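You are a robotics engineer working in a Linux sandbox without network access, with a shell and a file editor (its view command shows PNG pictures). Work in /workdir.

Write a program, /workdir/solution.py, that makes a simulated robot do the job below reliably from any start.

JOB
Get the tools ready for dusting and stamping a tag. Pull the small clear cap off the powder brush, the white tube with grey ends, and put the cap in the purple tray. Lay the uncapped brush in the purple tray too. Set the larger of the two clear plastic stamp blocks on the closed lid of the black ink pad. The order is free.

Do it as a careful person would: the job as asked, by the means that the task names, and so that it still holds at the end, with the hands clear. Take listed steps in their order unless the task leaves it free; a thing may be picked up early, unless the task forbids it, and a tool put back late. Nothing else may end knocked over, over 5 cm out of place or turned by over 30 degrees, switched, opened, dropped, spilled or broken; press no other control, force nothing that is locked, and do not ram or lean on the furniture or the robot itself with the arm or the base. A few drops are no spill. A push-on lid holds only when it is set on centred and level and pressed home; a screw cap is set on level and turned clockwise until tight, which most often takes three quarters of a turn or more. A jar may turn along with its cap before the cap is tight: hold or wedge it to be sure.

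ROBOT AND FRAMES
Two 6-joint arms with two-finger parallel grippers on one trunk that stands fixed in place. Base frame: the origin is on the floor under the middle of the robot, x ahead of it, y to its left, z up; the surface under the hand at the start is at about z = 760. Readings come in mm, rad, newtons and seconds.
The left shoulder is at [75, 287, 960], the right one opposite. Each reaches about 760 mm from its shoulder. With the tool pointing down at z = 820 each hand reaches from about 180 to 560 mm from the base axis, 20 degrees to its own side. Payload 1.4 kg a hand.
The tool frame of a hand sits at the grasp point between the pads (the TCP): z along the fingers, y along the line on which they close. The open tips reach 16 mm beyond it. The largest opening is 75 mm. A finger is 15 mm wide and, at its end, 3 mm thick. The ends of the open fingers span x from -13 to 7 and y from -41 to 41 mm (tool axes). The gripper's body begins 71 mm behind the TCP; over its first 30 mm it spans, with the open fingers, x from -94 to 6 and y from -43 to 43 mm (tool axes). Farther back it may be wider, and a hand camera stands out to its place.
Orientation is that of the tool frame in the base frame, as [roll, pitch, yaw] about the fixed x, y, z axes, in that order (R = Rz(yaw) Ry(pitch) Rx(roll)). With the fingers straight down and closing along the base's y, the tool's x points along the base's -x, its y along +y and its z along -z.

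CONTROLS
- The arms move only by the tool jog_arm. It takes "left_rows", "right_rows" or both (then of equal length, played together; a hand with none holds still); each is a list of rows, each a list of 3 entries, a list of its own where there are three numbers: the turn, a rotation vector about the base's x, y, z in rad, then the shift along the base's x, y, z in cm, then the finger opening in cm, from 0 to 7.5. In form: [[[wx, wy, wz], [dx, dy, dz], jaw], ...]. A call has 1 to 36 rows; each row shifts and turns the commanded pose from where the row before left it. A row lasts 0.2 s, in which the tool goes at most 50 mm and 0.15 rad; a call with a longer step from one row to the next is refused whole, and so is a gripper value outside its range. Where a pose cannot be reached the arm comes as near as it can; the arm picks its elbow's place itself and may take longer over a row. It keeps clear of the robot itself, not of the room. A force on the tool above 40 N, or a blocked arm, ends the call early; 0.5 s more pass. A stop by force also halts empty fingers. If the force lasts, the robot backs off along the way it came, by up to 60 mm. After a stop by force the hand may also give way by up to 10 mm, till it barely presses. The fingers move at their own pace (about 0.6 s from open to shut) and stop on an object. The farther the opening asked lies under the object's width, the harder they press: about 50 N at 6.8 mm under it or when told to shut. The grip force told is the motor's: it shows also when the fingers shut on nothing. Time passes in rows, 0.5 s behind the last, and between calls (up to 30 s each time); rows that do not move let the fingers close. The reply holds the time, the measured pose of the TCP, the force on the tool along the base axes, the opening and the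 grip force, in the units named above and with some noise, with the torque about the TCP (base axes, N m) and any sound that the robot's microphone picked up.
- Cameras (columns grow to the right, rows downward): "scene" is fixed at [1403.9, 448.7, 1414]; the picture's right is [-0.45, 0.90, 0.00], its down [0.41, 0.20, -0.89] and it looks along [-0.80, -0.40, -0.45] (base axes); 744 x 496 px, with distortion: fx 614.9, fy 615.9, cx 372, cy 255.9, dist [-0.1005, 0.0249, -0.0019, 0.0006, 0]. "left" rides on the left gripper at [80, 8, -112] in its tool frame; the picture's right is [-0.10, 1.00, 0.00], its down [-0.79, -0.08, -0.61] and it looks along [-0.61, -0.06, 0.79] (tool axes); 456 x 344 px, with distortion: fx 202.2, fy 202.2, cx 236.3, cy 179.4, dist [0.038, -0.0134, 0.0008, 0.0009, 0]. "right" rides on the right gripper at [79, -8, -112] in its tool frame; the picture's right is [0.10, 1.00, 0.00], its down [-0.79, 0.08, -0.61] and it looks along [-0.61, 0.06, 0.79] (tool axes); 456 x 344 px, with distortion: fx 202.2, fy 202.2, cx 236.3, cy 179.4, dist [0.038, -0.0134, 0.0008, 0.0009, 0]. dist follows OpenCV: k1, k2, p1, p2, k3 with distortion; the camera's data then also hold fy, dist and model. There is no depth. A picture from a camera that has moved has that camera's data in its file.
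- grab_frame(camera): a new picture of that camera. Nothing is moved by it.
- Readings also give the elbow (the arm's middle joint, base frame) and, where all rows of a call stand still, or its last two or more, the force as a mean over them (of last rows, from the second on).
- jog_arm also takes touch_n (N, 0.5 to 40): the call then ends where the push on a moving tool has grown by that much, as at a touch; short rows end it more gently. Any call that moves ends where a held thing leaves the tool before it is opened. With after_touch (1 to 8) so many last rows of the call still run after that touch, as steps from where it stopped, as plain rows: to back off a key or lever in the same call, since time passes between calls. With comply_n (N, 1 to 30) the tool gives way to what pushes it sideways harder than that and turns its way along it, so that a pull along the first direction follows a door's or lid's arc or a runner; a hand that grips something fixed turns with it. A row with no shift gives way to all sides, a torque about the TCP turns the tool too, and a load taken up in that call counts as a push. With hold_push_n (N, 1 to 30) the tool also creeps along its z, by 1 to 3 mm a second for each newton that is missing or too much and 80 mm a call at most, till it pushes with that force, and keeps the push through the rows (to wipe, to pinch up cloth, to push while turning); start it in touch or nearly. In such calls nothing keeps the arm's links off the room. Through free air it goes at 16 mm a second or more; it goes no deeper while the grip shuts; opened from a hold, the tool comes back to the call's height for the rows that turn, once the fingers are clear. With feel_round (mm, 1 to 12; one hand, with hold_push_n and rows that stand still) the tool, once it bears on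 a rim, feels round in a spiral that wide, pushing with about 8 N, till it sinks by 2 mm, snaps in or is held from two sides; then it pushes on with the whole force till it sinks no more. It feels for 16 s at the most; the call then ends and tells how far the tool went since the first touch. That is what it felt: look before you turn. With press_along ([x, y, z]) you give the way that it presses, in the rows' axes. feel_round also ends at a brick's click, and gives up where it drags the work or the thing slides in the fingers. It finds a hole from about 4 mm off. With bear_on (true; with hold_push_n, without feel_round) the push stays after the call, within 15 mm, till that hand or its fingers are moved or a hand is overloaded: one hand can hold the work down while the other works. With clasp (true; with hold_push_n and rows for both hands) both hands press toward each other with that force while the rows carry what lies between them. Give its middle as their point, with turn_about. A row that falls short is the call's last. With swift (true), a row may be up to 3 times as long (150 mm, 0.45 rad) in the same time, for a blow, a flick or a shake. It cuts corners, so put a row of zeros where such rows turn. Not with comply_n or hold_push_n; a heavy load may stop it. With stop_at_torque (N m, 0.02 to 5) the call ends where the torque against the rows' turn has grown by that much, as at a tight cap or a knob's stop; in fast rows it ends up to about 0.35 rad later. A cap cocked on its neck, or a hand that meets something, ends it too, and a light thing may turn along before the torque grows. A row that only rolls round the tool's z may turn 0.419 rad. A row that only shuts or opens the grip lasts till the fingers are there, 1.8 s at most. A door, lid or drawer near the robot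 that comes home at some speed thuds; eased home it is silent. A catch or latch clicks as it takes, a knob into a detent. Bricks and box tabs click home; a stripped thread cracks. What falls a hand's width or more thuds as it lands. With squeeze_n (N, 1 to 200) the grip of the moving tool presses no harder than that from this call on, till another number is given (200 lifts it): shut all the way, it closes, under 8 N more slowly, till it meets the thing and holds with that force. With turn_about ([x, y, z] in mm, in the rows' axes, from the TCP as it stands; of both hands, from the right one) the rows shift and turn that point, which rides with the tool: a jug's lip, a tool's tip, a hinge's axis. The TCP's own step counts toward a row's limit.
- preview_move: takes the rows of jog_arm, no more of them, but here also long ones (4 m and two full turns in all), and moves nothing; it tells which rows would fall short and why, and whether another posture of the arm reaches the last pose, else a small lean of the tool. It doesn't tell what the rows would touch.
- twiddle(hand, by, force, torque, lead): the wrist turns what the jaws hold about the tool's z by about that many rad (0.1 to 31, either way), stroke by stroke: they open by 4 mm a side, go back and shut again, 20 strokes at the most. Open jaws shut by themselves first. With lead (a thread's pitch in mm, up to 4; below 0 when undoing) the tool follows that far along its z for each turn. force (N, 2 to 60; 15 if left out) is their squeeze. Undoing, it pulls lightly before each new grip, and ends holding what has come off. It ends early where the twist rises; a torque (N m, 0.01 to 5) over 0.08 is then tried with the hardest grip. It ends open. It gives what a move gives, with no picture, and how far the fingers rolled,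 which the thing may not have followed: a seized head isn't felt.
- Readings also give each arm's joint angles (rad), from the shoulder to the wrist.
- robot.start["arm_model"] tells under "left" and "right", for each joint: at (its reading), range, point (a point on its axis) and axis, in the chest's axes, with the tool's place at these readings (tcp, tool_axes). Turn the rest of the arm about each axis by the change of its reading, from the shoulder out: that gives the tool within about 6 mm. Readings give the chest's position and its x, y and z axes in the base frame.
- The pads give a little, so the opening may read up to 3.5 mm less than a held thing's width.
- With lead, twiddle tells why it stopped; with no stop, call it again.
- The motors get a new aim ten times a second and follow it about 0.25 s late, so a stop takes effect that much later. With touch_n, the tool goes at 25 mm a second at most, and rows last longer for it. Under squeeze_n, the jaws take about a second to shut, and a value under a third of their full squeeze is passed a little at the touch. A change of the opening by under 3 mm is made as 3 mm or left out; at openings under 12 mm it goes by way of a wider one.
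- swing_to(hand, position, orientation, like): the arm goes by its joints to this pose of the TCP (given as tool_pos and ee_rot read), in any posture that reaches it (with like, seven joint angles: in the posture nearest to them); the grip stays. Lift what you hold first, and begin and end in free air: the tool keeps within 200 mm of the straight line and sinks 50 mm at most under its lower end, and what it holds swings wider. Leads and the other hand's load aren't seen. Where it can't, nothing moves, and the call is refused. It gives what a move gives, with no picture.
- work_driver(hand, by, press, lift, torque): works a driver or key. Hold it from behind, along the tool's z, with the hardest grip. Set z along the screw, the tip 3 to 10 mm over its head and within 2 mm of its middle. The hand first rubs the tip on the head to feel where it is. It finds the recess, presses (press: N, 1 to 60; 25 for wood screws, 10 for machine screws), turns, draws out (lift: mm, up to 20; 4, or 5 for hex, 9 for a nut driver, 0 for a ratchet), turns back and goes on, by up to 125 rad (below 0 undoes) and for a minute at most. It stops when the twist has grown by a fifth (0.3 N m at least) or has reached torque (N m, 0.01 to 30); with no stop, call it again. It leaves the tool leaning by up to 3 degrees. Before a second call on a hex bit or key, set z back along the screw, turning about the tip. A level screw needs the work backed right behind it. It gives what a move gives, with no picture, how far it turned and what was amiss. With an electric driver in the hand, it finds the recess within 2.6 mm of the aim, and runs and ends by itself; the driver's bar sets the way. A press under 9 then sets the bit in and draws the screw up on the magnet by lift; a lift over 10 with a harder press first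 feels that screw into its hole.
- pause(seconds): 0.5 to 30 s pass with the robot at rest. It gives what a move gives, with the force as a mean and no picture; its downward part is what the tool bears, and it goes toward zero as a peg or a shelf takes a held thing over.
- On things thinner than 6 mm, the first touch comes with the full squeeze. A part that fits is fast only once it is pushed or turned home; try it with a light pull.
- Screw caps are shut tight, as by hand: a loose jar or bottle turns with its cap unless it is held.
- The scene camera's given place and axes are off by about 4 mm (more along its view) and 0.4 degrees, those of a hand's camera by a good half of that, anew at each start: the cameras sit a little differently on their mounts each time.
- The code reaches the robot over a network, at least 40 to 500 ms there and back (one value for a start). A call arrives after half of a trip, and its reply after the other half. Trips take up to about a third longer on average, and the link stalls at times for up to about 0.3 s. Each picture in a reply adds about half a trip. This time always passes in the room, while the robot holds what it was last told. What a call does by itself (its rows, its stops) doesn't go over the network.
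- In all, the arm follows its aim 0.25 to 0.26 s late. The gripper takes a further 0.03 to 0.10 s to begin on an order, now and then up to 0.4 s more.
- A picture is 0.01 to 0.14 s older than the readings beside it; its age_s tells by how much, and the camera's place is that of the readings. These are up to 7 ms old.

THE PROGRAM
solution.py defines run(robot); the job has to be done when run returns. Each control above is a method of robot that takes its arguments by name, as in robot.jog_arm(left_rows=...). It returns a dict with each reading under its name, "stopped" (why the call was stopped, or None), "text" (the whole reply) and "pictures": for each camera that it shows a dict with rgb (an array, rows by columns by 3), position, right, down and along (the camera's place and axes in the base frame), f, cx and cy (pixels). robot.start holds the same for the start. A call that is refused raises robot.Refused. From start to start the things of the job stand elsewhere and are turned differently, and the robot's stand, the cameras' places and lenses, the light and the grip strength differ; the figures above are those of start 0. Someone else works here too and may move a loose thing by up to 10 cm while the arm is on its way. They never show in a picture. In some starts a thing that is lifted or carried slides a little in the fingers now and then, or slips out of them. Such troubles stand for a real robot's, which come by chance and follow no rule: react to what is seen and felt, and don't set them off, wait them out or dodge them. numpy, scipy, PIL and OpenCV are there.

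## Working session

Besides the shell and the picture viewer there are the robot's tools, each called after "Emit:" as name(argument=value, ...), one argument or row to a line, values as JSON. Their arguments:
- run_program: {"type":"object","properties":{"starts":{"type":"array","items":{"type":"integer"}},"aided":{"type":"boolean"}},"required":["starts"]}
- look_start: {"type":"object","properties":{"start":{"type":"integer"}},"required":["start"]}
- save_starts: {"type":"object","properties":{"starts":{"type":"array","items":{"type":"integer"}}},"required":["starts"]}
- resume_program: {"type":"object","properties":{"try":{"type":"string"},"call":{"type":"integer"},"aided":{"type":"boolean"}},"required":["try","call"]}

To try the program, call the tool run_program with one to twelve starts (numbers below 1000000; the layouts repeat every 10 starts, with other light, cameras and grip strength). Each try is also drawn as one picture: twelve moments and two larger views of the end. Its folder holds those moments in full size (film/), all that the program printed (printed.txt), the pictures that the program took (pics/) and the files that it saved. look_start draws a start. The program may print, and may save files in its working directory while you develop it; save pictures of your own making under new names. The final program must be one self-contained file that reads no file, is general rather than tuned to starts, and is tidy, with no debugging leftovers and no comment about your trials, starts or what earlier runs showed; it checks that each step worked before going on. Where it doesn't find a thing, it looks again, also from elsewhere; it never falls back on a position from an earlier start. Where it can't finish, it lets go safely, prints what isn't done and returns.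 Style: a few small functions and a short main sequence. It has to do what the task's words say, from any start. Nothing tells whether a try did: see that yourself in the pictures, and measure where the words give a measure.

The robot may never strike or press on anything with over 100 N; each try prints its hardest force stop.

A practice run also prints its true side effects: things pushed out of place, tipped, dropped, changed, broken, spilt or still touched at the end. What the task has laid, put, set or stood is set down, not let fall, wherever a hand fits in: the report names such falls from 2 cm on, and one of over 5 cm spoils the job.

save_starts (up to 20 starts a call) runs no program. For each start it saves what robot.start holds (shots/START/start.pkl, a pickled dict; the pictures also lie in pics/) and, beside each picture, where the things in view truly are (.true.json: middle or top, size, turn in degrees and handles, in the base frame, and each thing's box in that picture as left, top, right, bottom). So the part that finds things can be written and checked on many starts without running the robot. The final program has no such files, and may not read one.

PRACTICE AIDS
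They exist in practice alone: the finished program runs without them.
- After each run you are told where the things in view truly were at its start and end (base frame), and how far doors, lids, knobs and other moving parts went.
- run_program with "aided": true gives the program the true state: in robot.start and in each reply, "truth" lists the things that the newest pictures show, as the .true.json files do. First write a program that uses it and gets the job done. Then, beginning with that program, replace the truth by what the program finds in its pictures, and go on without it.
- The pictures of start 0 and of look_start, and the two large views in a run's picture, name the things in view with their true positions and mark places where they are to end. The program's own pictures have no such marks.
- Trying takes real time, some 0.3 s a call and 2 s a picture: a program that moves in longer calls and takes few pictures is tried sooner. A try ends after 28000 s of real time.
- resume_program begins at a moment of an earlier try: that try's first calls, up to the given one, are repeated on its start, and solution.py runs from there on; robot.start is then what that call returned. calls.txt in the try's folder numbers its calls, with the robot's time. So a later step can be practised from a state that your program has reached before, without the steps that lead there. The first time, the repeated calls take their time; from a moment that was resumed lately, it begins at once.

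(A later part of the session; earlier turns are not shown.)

View /workdir/tmp/m0.png

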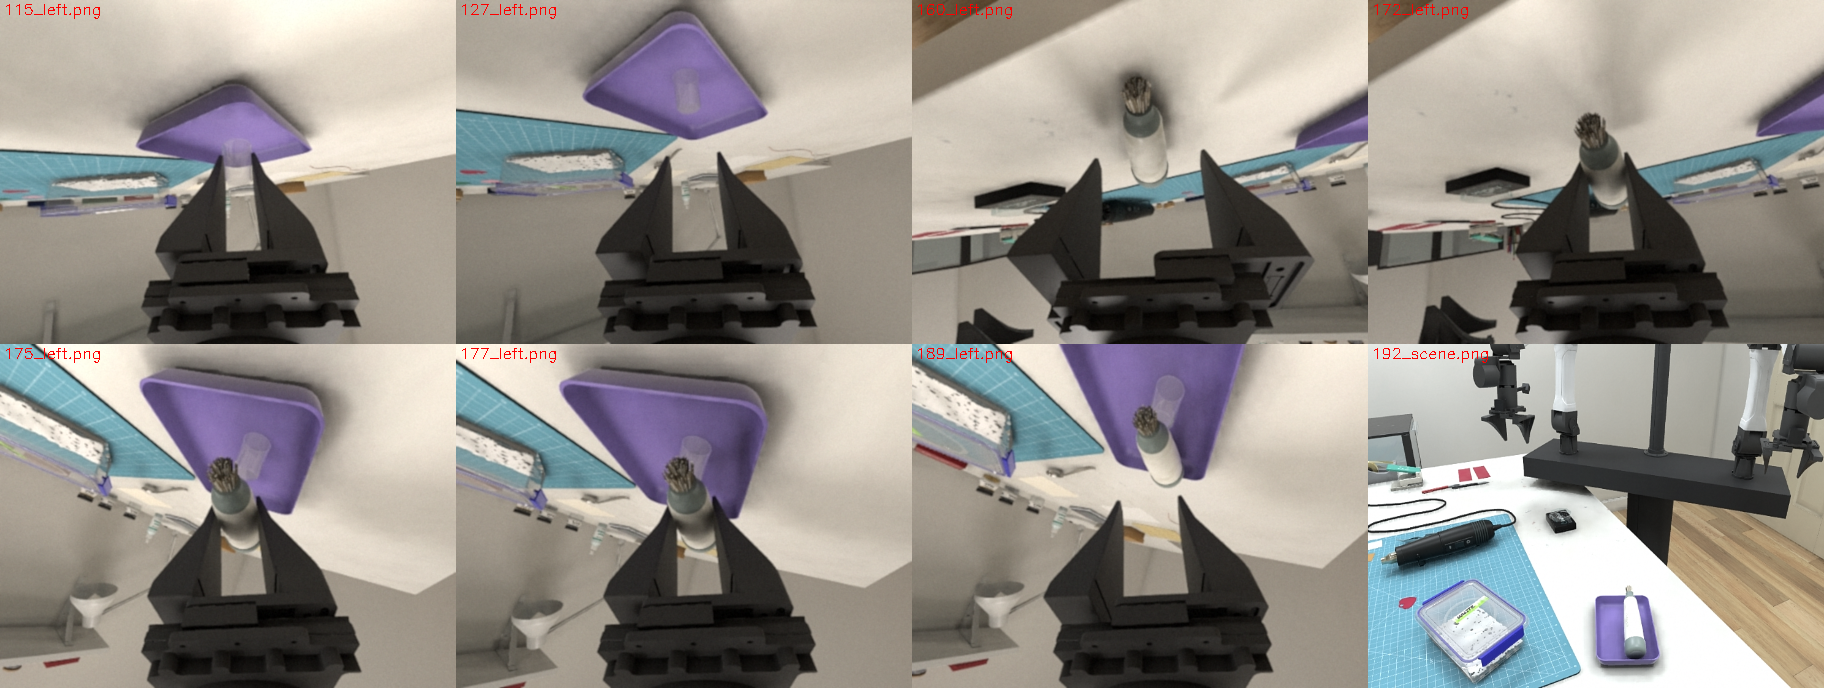

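```bash
cd /workdir && md5sum solution.py && wc -l src/*.py && cat src/d_job.py
```

```text
70368559c47b869c8f96a7eceddfa204  solution.py
   75 src/a_geo.py
  375 src/b_vis.py
  163 src/c_arm.py
  456 src/d_job.py
   69 src/z_dev.py
 1138 total


# ---------------------------------------------------------------- planning

def resting(thing, pose):
    """The pose levelled and set on the table."""
    return frame([*pose[:2, 3], TABLE + thing.height], bearing(pose[:3, 0]) * Z)


def along_sight(pose, eye, rise):
    """The pose slid toward an eye until it has risen by so much."""
    sight = eye - pose[:3, 3]
    return nudged(pose, sight * rise / sight[2])


def unrolled(pose, across):
    """The same axis of a round thing, with its y as near to a direction as can be."""
    return pose @ frame(turn=np.arctan2(across @ pose[:3, 2], across @ pose[:3, 1]) * X)


def alike(thing, poses):
    """All the poses in which a thing would look and lie the same."""
    return spun(spun(poses, Z, range(0, 360, thing.period)), X, thing.rolls)


def lying(thing, place, degrees):
    """The poses of a thing at rest on a place, turned by these angles."""
    return [pose @ frame(thing.height * Z, thing.tilt * Y) for pose in spun([place], Z, degrees)]


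def pinch(point, pitch, flip=0):
    """A grasp from above in a thing's frame: the point lies between the finger ends; pitch lowers the camera."""
    return frame(point, flip * DEG * Z) @ frame(turn=pitch * DEG * Y) @ DOWN @ frame((2, 0, -11))


BEYOND_REACH, CHEST_FRONT, CHEST_TOP = 100, 165, 850
HAND_CAMERA = np.array([73, 0, -112])
HAND_CORNERS = np.array([HAND_CAMERA, (-75, 42, -59), (-75, -42, -59), (-10, 42, -29), (-10, -42, -29)])
GRASPS = {STAMP: [pinch((0, 0, pitch / 10), pitch) for pitch in (0, 10, 20, 30)],
          BRUSH: [pinch((max(pitch - 27, -12), 0, -4), pitch, flip)
                  for flip, steepest in ((0, 35), (180, 14)) for pitch in range(0, steepest + 1, 7)],
          CAP: [pinch((0, 0, pitch / 10 - 7), pitch) for pitch in (0, 15, 30)]}
LOOKOUTS = [pinch((0, 0, 150), 5), pinch((70, 0, 130), 30), pinch((160, 0, 140), 45)]
CAP_ON_BRUSH, CAP_PULL, CAP_WIDTH = frame(51.6 * X, 90 * DEG * Y), pinch((0, 0, 4), 30), 23


def crowding(tool):
    """From 0 to 1, how near the hand comes to the robot's chest, or its camera to looking past it."""
    x, _, z = apply(tool, HAND_CORNERS).T
    gap = np.hypot(np.maximum(x - CHEST_FRONT, 0), np.maximum(z - CHEST_TOP, 0)).min()
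    return max(ramp(gap, 60, 25), ramp(x[0] - CHEST_FRONT, 25, -15))


def effort(hand, tool):
    """The cost of a tool pose: strain, crowding, lean, and the turn to get there."""
    strain = max(hand.strain(tool), hand.strain(raised(tool, 70)))
    lean, turn = 4 * tool[2, 1] ** 2 + 0.5 * tool[2, 0] ** 2, norm(difference(hand.pose, tool)[1])
    barred = any(apart(tool, pose) < 100 and norm(difference(tool, pose)[1]) < 12 * DEG for pose in hand.barred)
    return 2 * strain ** 2 + 4 * crowding(tool) ** 2 + lean + 0.02 * turn + BEYOND_REACH * (barred or strain > 0.97)


def easiest(hand, poses, grasp):
    """The least effort with which a hand can have this grasp on a thing at one of the poses, and that tool pose."""
    return min(((effort(hand, pose @ grasp), pose @ grasp) for pose in poses), key=FIRST)


def planner(bench, hand, thing, grasps, targets):
    """A function of the thing's pose: the least effort to carry it to a target, and the tool pose that picks it up."""
    onward = [easiest(hand, alike(thing, targets), grasp)[0] for grasp in grasps]

    def plan(pose):
        tools = [(twin @ grasp, later) for grasp, later in zip(grasps, onward) for twin in alike(thing, [pose])]
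        return min(((effort(hand, tool) + bench.clash(thing, tool) + later, tool) for tool, later in tools), key=FIRST)
    return plan


def on_lid(pad):
    return lying(STAMP, pad @ frame(PAD.floor * Z), range(0, 45, 9))


def in_corners(tray):
    """The cap's poses in the tray; it may lean toward the robot, for reach."""
    corners = [tray @ frame((u, v, TRAY.floor + CAP.height)) for u in (-50, 50) for v in (-26, 26)]
    return [nudged(pose, turn=-lean * DEG * Y) for pose in spun(corners, Z, range(0, 180, 15)) for lean in (0, 8, 16)]


def along_tray(tray, cap):
    """The brush's poses in the tray, on the side away from the cap."""
    side = -1 if apply(inv(tray), cap[:3, 3])[1] > 0 else 1
    return lying(BRUSH, tray @ frame((0, 14 * side, TRAY.floor)), (0, 180))


# ---------------------------------------------------------------- the bench

class Bench:
    """The two hands, and where the things were last seen."""

    def __init__(self, robot):
        self.robot = robot
        self.hands = self.left, self.right = Hand(robot, "left"), Hand(robot, "right")
        self.places, self.lost = {}, set()
        self.bare, self.chance = None, np.random.default_rng(0)

    def note(self, thing, pose):
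        """Remember where a thing is, in that one of its like poses which is nearest to the last."""
        last = self.places.get(thing, pose)
        pose = max(spun([pose], Z, range(0, 360, thing.period)), key=lambda twin: twin[:3, 0] @ last[:3, 0])
        self.places[thing] = resting(thing, pose)
        self.lost.discard(thing)
        return pose

    def miss(self, thing, why):
        self.lost.add(thing)
        raise Setback(f"the {thing.name} is {why}")

    def near(self, thing, other):
        return {thing, other} <= self.places.keys() and apart(self.places[thing], self.places[other]) < 110

    def clash(self, thing, tool):
        """The cost of the open fingers coming down on or near the other things."""
        tips = apply(tool, np.outer([-1, 1], Y * thing.opening / 2) + 16 * Z)
        depths = [(np.array(other.room) / 2 - abs(apply(inv(pose), tips)[:, :2])).min(axis=1)
                  for other, pose in self.places.items() if other is not thing]
        return 3 * ramp(np.array(depths), 0, 30).sum()

    def sidestep(self, thing, tool):
        """The tool pose with one finger close by the thing, where that finger would straddle another thing's edge."""
        points = apply(tool, np.outer([-1, 0, 1], Y * (thing.opening / 2 + 8)) + 16 * Z)
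        inside = np.array([box(0, 0, *np.subtract(other.room, 30))(*apply(inv(pose), points).T[:2])
                           for other, pose in self.places.items() if other is not thing], int).reshape(-1, 3)
        before, after = abs(np.diff(inside)).sum(axis=0)
        return tool @ frame(np.sign(before - after) * thing.spare * Y)

    def overview(self):
        return Picture(self.robot.grab_frame(camera="scene")["pictures"]["scene"])

    def survey(self):
        """Find the things, and the bare table, from afar."""
        picture = self.overview()
        bare = picture.white.copy()
        for thing in STAMP, PAD, BRUSH, TRAY:
            pose = search(picture, thing)
            if pose is not None:
                self.note(thing, pose)
                cover = np.concatenate([rounded_box(*thing.room, 20, z) for z in (-thing.height, thing.height)])
                cv2.fillConvexPoly(bare, cv2.convexHull(picture.project(apply(pose, cover)).astype(np.int32)), 1.0)
        self.bare = picture.sample(cv2.medianBlur(bare, 5), picture.project(GRID + TABLE * Z)) > 0.5

    def clear_spot(self, but):
        """A bare place on the table that is handy for both arms."""
        bare = self.bare.copy()
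        for thing in self.places.keys() - {but}:
            x, y, _ = np.moveaxis(apply(inv(self.places[thing]), GRID + TABLE * Z), -1, 0)
            bare &= ~box(0, 0, *thing.room)(x, y)
        room = cv2.distanceTransform(bare.astype(np.uint8), cv2.DIST_L2, 5) * CELL
        reach = np.max([norm(GRID - hand.shoulder * [1, 1, 0], axis=2) for hand in self.hands], axis=0)
        cramped = np.maximum(CHEST_FRONT + 170 - GRID[..., 0], 0)
        merit = np.minimum(room, 110) - 0.6 * np.maximum(reach - 500, 0) - cramped
        return frame(GRID[np.unravel_index(merit.argmax(), merit.shape)] + TABLE * Z)

    def look_at(self, hand, point):
        """Bring the hand's camera to bear on a point of the table; tells whether it could."""
        ways = spun([frame([*point[:2], TABLE])], Z, self.chance.uniform(0, 360, 24))
        cost, tool = min((easiest(hand, ways, view) for view in LOOKOUTS), key=FIRST)
        if cost < BEYOND_REACH:
            hand.travel(tool)
        return cost < BEYOND_REACH

    def views(self, hand, last):
        """Pictures of the table from one place after another: from afar, over the last place, then all around."""
        for each in self.hands:
            each.park()
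        yield self.overview()
        points = [hand.shoulder + far * heading(-hand.sign * angle * DEG)
                  for far, angle in product((270, 410, 560), (5, 30, 55))]
        if last is not None:
            points = sorted(points + [last[:3, 3]], key=lambda point: norm(point - last[:3, 3]))
        yield from (hand.picture() for point in points if self.look_at(hand, point))

    def locate(self, picture, thing, expected=None, slack=FROM_HAND):
        """Search a picture for a thing; the stamp may lie on the pad, and the cap is taken to lie on the table."""
        if thing is STAMP and picture.slack is FROM_HAND and self.near(STAMP, PAD):
            pad = search(picture, PAD, self.places[PAD])
            pose = None if pad is None else stamp_at_pad(picture, pad)
            if pose is not None:
                return pose
            if expected is not None and (abs(apply(inv(self.places[PAD]), expected[:3, 3])[:2]) < (60, 45)).all():
                expected = None
        pose = search(picture, thing, expected, slack)
        if thing is CAP and pose is not None:
            return along_sight(pose, picture.eye, TABLE + CAP.height - pose[2, 3])
        return pose

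    def find(self, hand, thing):
        """Where the thing is. If it is lost, look for it; from afar only a new place is believed."""
        last = self.places.get(thing)
        if last is not None and thing not in self.lost:
            return last
        for picture in self.views(hand, last):
            pose = self.locate(picture, thing)
            if pose is not None and (picture.slack is FROM_HAND or last is None or apart(last, pose) > 25):
                return resting(thing, self.note(thing, pose))
        self.miss(thing, "nowhere to be seen")

    def see(self, picture, thing, expected, slack=FROM_HAND):
        """The pose of a thing that a hand's picture should show."""
        pose = self.locate(picture, thing, expected, slack)
        if pose is None:
            self.miss(thing, "not where it was")
        return self.note(thing, pose)

    def approach(self, hand, thing, choose, heights):
        """Come down over a thing, looking again at each height; choose gives the tool pose for the thing's pose."""
        pose = self.find(hand, thing)
        for _ in range(2):
            hand.travel(raised(choose(pose), heights[0]))
            pose = self.see(hand.picture(), thing, pose)
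            shift, turn = difference(hand.pose, raised(choose(pose), heights[0]))
            if norm(shift) < 30 and norm(turn) < 20 * DEG:
                break
        stance = inv(pose) @ choose(pose)
        for height in heights[1:]:
            hand.move(raised(pose @ stance, height), within=2.5)
            before, pose = pose, self.see(hand.picture(), thing, pose, SEEN_BEFORE)
            if apart(before, pose) > 20:
                raise Setback(f"the {thing.name} has moved")
        if hand.strain(pose @ stance) >= 1:
            hand.refuse(pose @ stance)
        return pose, pose @ stance


# ---------------------------------------------------------------- handling

def check_grip(hand):
    """Make sure that the load is still held; measure how the brush lies now, asking more proof of a larger slide."""
    if not hand.holds():
        raise Setback(f"the {hand.load.name} has slipped away")
    if hand.load is BRUSH:
        expected = hand.pose @ hand.held
        seen = refit(hand.picture(), BRUSH, expected, IN_HAND, 16)
        if seen.support > 0.45 + 0.17 * ramp(apart(expected, seen.pose), 0, 10):
            hand.held = inv(hand.pose) @ seen.pose
        hand.held = unrolled(hand.held, Y * np.sign(hand.held[1, 1]))


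def feel_for_cap(hand, tool, pose):
    """The cap is too faint to show its distance; the table's height tells where it is on the line of sight."""
    hand.touch_down(tool, 12)
    felt = along_sight(pose, apply(raised(tool, 25), HAND_CAMERA), hand.pose[2, 3] - tool[2, 3])
    hand.ease_off()
    hand.move(nudged(tool, difference(pose, felt)[0] + 3 * Z), within=2)
    return felt


def pick(bench, hand, thing, plan):
    """Come down on a thing by sight, grip it and lift it."""
    hand.open()
    pose, tool = bench.approach(hand, thing, lambda pose: plan(pose)[1], (75, 45, 25))
    hand.jaw, tool = thing.opening, bench.sidestep(thing, tool)
    hand.move(nudged(tool, 22 * Z), within=1.5)
    if thing is CAP:
        pose = feel_for_cap(hand, tool, pose)
    else:
        hand.move(tool, step=8, within=2.5)
        if hand.pose[2, 3] > tool[2, 3] + 2:
            hand.ease_off()
    hand.grip(thing, pose)
    hand.held[1, 3] = 0
    hand.move(nudged(hand.pose, 45 * Z), step=12)
    check_grip(hand)


def put(bench, hand, tool, doubt):
    """Set the load down with the tool at about this pose, and draw back."""
    hand.move(nudged(tool, 18 * Z), within=2)
    hand.touch_down(tool, doubt)
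    bench.note(hand.load, hand.pose @ hand.held)
    hand.ease_off()
    hand.open(hand.width + 14)
    hand.withdraw()


def put_aside(bench, hand, later=lambda pose: 0):
    """Lay the load on bare table, turned so that the later effort is least."""
    check_grip(hand)
    thing = hand.load
    stance = lambda pose: easiest(hand, alike(thing, [pose]), inv(hand.held))
    options = lying(thing, bench.clear_spot(thing), range(0, thing.period, 15))
    tool = stance(min(options, key=lambda pose: stance(pose)[0] + later(pose)))[1]
    hand.travel(raised(tool, 50))
    put(bench, hand, tool, 12)
    hand.park()


def pick_anyhow(bench, thing):
    """Pick up a thing that lies badly, with the hand and the grasp that suit it best."""
    spots = lying(thing, bench.clear_spot(thing), range(0, thing.period, 30))
    options = [(hand, planner(bench, hand, thing, GRASPS[thing], spots)) for hand in bench.hands]
    hand, plan = min(options, key=lambda option: option[1](bench.places[thing])[0] + 10 * bool(option[0].load))
    for each in bench.hands:
        each.park()
    if hand.load:
        put_aside(bench, hand)
    pick(bench, hand, thing, plan)


def fetch(bench, hand, thing, grasps, targets):
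    """Get a thing into the hand, held so that it can be brought to one of the targets."""
    if hand.load is thing:
        return check_grip(hand)
    if hand.load:
        put_aside(bench, hand)
    plan = planner(bench, hand, thing, grasps, targets)
    other = bench.left if hand is bench.right else bench.right
    if other.load is not thing:
        other.park()
        if plan(bench.find(hand, thing))[0] >= BEYOND_REACH:
            pick_anyhow(bench, thing)
    for holder in bench.hands:
        if holder.load is thing:
            put_aside(bench, holder, lambda pose: plan(pose)[0])
    pick(bench, hand, thing, plan)


def lies_well(bench, hand, thing, ground):
    """Whether the hand, from where it is, sees the thing well placed on or in its ground."""
    picture = hand.picture()
    base, pose = [bench.see(picture, each, bench.places[each]) for each in (ground, thing)]
    return (abs(apply(inv(base) @ pose, np.outer(thing.ends, X))) < ground.bounds).all()


def place(bench, hand, thing, ground, berths, heights):
    """Set a thing on or in its ground, at the handiest berth, unless it has come to lie there; check by sight."""
    if thing in bench.lost:
        point = bench.find(hand, thing)[:3, 3]
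        if bench.near(thing, ground) and bench.look_at(hand, point) and lies_well(bench, hand, thing, ground):
            return
    fetch(bench, hand, thing, GRASPS[thing], berths(bench.find(hand, ground)))
    choose = lambda pose: easiest(hand, alike(thing, berths(pose)), inv(hand.held))[1]
    put(bench, hand, bench.approach(hand, ground, choose, heights)[1], 9)
    if not lies_well(bench, hand, thing, ground):
        bench.miss(thing, f"not well placed on the {ground.name}")


def at_cap(brush, back=0):
    """The tool pose that pinches the cap on the brush, or one some way back from it."""
    return brush @ CAP_ON_BRUSH @ CAP_PULL @ frame(-back * Z)


def offer_brush(bench):
    """Hold the brush out to the left hand, cap up, over bare table; gives its pose."""
    left, right = bench.hands
    spot = bench.clear_spot(BRUSH) @ frame(90 * Z)
    poses = spun(spun([nudged(spot, far * X) for far in (0, 30, -30)], Z, range(80, 150, 5)), Y, [-45])
    fetch(bench, right, BRUSH, GRASPS[BRUSH][:1], poses)

    def cost(pose):
        pull = effort(left, at_cap(pose)) + effort(left, at_cap(pose, 80)) + 0.2 * left.joints(at_cap(pose))[0][4] ** 2
        return effort(right, pose @ inv(right.held)) + pull + apart(pose, spot) / 100

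    brush = min(poses, key=cost)
    right.move(nudged(right.pose, 20 * Z))
    right.travel(brush @ inv(right.held))
    check_grip(right)
    return right.pose @ right.held


def pull_cap(hand, brush):
    """Close in on the offered brush by sight, pinch its cap, and pull along the axis."""
    across = brush[:3, 1]
    for spread, back in (50, 40), (16, 15), (10, 0), (6, 0):
        seen = refit(hand.picture(), OfferedBrush(), brush, IN_AIR, spread)
        if seen.support < 0.55:
            raise Setback(f"the {hand.side} hand does not see the brush")
        brush = unrolled(seen.pose, across)
        hand.move(at_cap(brush, back), within=1.5)
    hand.grip(CAP, brush @ CAP_ON_BRUSH)
    if hand.width > CAP_WIDTH:
        raise Setback(f"the {hand.side} hand has gripped the brush below its cap")
    hand.held = inv(CAP_PULL)
    hand.play([nudged(hand.command, far * brush[:3, 0]) for far in np.r_[3:25:3, 28:53:6]])
    check_grip(hand)


def regroup(bench):
    """Note what has left the fingers, and get the hands clear of the work."""
    for hand in bench.hands:
        if hand.load and not hand.holds():
            bench.note(hand.load, hand.pose @ hand.held)
            bench.lost.add(hand.load)
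            hand.open(hand.width + 14)
        hand.withdraw()
        if not hand.load:
            hand.park()


# ---------------------------------------------------------------- the steps

def set_stamp(bench):
    place(bench, bench.right, STAMP, PAD, on_lid, (30, 20))


def uncap(bench):
    """The cap is off if it has popped, or if both hands have kept their hold through the pull."""
    brush, (left, right) = offer_brush(bench), bench.hands
    left.travel(nudged(at_cap(brush, 75), bench.chance.uniform(-8, 8, 3)))
    left.heard, width = "", right.width
    try:
        pull_cap(left, brush)
        if not right.holds() or abs(right.width - width) > 2:
            raise Setback("the brush has slipped")
    except Setback:
        if "pop" not in left.heard:
            left.open()
            left.move(left.pose @ frame(-50 * Z))
            raise


def stow_cap(bench):
    place(bench, bench.left, CAP, TRAY, in_corners, (46, 32))


def stow_brush(bench):
    cap = bench.places.get(CAP, frame())
    place(bench, bench.left, BRUSH, TRAY, lambda tray: along_tray(tray, cap), (46, 32))


def free_hands(bench):
    for hand in bench.hands:
        if hand.load:
            put_aside(bench, hand)


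def attempt(step, bench, aim, tries=8):
    """Take a step until it works; tells whether it did."""
    for _ in range(tries):
        try:
            regroup(bench)
            step(bench)
            return True
        except (Setback, bench.robot.Refused) as setback:
            print(f"Setback while trying to {aim}: {setback}")
    print(f"NOT DONE: {aim}")
    return False


def run(robot):
    bench = Bench(robot)
    attempt(Bench.survey, bench, "look over the table")
    attempt(set_stamp, bench, "set the large stamp on the ink pad")
    if attempt(uncap, bench, "pull the cap off the brush"):
        attempt(stow_cap, bench, "put the cap in the tray")
        attempt(stow_brush, bench, "lay the brush in the tray")
    else:
        print("NOT DONE: put the cap and the brush in the tray")
    attempt(free_hands, bench, "let go and stand clear")
```

```bash
cd /workdir && cat src/c_arm.py
```

```text
# ---------------------------------------------------------------- moving

DOWN = frame(turn=np.pi * X)
FRICTION = np.array([0.18, 0.65, 0.38, 0.25, 0.18, 0.3]) * DEG
OPEN = 75.0


def raised(pose, height):
    """A tool pose higher up, and drawn back along its lean."""
    return nudged(pose, height * (Z - 0.5 * pose[:3, 2] * [1, 1, 0]))


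class Hand:
    """One arm with its gripper and camera."""

    def __init__(self, robot, side):
        self.robot, self.side = robot, side
        self.sign = 1 if side == "left" else -1
        self.shoulder = np.array([60, 300 * self.sign, 960.0])
        self.home = frame((270, 380 * self.sign, 950), np.pi * Z) @ DOWN
        self.jaw, self.heard = OPEN, ""
        self.load, self.held, self.barred = None, None, []
        self.read(robot.start)
        self.command = self.pose

    def read(self, reply):
        self.pose = frame(reply[self.side + "_tool_pos"])
        self.pose[:3, :3] = Rotation.from_euler("xyz", reply[self.side + "_ee_rot"]).as_matrix()
        self.width = reply[self.side + "_width"]
        self.heard += "".join(line for line in reply["text"].splitlines() if line.startswith("heard"))

    def joints(self, pose):
        """Joint angles for a tool pose, and the distance from shoulder to wrist that it asks for."""
        x, _, z, place = pose[:3].T
        wrist = place - 166.3 * z - 44 * x - self.shoulder
        out, side = heading(bearing(wrist)), heading(bearing(wrist) + np.pi / 2)
        pitch = np.arctan2(-z[2], z @ out)
        far, high = wrist @ out - 20 - 74 * np.cos(pitch), wrist[2] + 74 * np.sin(pitch)
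        span = np.hypot(far, high)
        corner = lambda a, b: np.arccos(np.clip((a * a + span * span - b * b) / (2 * a * span), -1, 1))
        upper = np.arctan2(high, far) + corner(264, 252.2)
        fore = np.arctan2(high, far) - corner(252.2, 264) - 0.2402
        level = -np.sin(pitch) * out - np.cos(pitch) * Z
        roll = np.arctan2(x @ np.cross(z, level), x @ level)
        angles = bearing(wrist), np.pi / 2 - upper, upper - fore, pitch + fore, np.arcsin(z @ side), roll
        return np.array(angles), span

    def pose_at(self, q):
        """The tool pose for these joint angles."""
        return frame(self.shoulder, q[0] * Z) @ frame(20 * X, q[1] * Y) @ frame(264 * Z, (q[2] - np.pi / 2) * Y) \
            @ frame((245, 0, 60), q[3] * Y) @ frame(74 * X, q[4] * Z) @ frame(turn=q[5] * X) \
            @ frame((166.3, 0, -44), np.pi / 2 * Y)

    def strain(self, pose):
        """How near a pose comes to the arm's limits: 0 is easy, 1 is the end of the range."""
        q, span = self.joints(pose)
        return max(ramp(span, 470, 514), ramp(span, 200, 140), ramp(abs(q[3]), 1.25, 1.53),
                   ramp(abs(q[4]), 1.1, 1.5), ramp(abs(q[5]), 1.6, 2.05))

    def refuse(self, pose):
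        """Give up a pose that the arm cannot take, and remember it."""
        self.barred.append(pose)
        raise Setback(f"the {self.side} hand cannot reach there")

    def play(self, poses, **options):
        """Send tool poses, a row each."""
        rows = []
        for shift, turn in map(difference, [self.command] + poses, poses):
            count = int(max(norm(shift) / 45, norm(turn) / 0.14)) + 1
            rows += [[(turn / count).tolist(), (shift / count / 10).tolist(), self.jaw / 10]] * count
        for first in range(0, len(rows), 36):
            reply = self.robot.jog_arm(**{self.side + "_rows": rows[first:first + 36]}, **options)
            self.read(reply)
            if reply["stopped"]:
                self.command = self.pose
                raise Setback(f"the {self.side} hand {reply['stopped']}")
            if "out of reach" in reply["text"]:
                self.command = self.pose
                self.refuse(poses[-1])
        self.command = poses[-1]

    def follow(self, path):
        """Follow tool poses, leading each joint by its friction."""
        now = self.joints(self.pose)[0]
        lead = self.joints(self.command)[0] - now
        poses = []
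        for pose in path:
            q = self.joints(pose)[0]
            way = np.clip((q - now) / (0.1 * DEG), -1, 1)
            lead = way * np.clip(np.sign(way) * lead, FRICTION, 4 * FRICTION)
            poses.append(self.pose_at(q + lead))
            now = q
        self.play(poses)

    def move(self, goal, step=20.0, within=None):
        """Go straight to a pose, in steps of some mm; with a tolerance, correct by the readings."""
        for _ in range(4 if within else 1):
            shift, turn = difference(self.pose, goal)
            count = int(max(norm(shift) / step, norm(turn) / 0.08)) + 1
            self.follow([nudged(self.pose, shift * s, turn * s) for s in np.arange(1, count + 1) / count])
            if within and apart(self.pose, goal) < within:
                break

    def travel(self, goal):
        """Go to a far pose by the joints, without sagging on the way."""
        if self.strain(goal) >= 1:
            self.refuse(goal)
        start, end = self.joints(self.pose)[0], self.joints(goal)[0]
        count = int(max(apart(self.pose, goal) / 25, norm(end - start) / 0.08)) + 2
        shares = np.arange(1, count + 1) / count
        path = [self.pose_at(start + (end - start) * s) for s in shares]
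        for pose, share in zip(path, shares):
            pose[2, 3] = max(pose[2, 3], self.pose[2, 3] + (goal[2, 3] - self.pose[2, 3]) * share)
        self.follow(path)

    def touch_down(self, goal, doubt):
        """Sink to a pose and on past it, by the doubt at most, until the readings stop following."""
        self.move(nudged(goal, doubt * Z), step=8)
        for height in np.arange(doubt - 3, -doubt - 1, -3):
            before = self.pose[2, 3]
            self.move(nudged(goal, height * Z))
            if before - self.pose[2, 3] < 1.2 and self.pose[2, 3] - goal[2, 3] > height + 2.5:
                return

    def ease_off(self):
        """Stop pressing down; a hand that leans makes room for its lower finger."""
        self.play([nudged(self.pose, (3 + 10 * abs(self.pose[2, 1])) * Z)])

    def grip(self, thing, pose):
        """Shut on a thing that lies at this pose, and check by the opening that it is held, and nothing with it."""
        self.load, self.held, self.jaw = thing, inv(self.pose) @ pose, 0.0
        self.play([self.command] * 3, squeeze_n=thing.squeeze)
        if not self.holds():
            raise Setback(f"the {self.side} hand missed the {thing.name}")
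        if self.width > thing.widths[1]:
            self.open(self.width + 14)
            raise Setback(f"the {self.side} hand has gripped more than the {thing.name}")

    def holds(self):
        """Whether the load still keeps the fingers apart."""
        self.read(self.robot.pause(seconds=0.5))
        return self.width > self.load.widths[0]

    def open(self, width=OPEN):
        self.load, self.jaw = None, min(width, OPEN)
        self.play([self.command] * 2)

    def withdraw(self):
        """Rise clear of the table, if the hand is down there."""
        if self.pose[2, 3] < TABLE + 70:
            self.move(nudged(self.pose, 35 * Z), step=10, within=8)
            self.move(raised(self.pose, 30))

    def park(self):
        self.withdraw()
        if not self.load:
            self.jaw = OPEN
        if apart(self.pose, self.home) > 30:
            self.travel(self.home)

    def picture(self):
        return Picture(self.robot.grab_frame(camera=self.side)["pictures"][self.side], 420, FROM_HAND)
```

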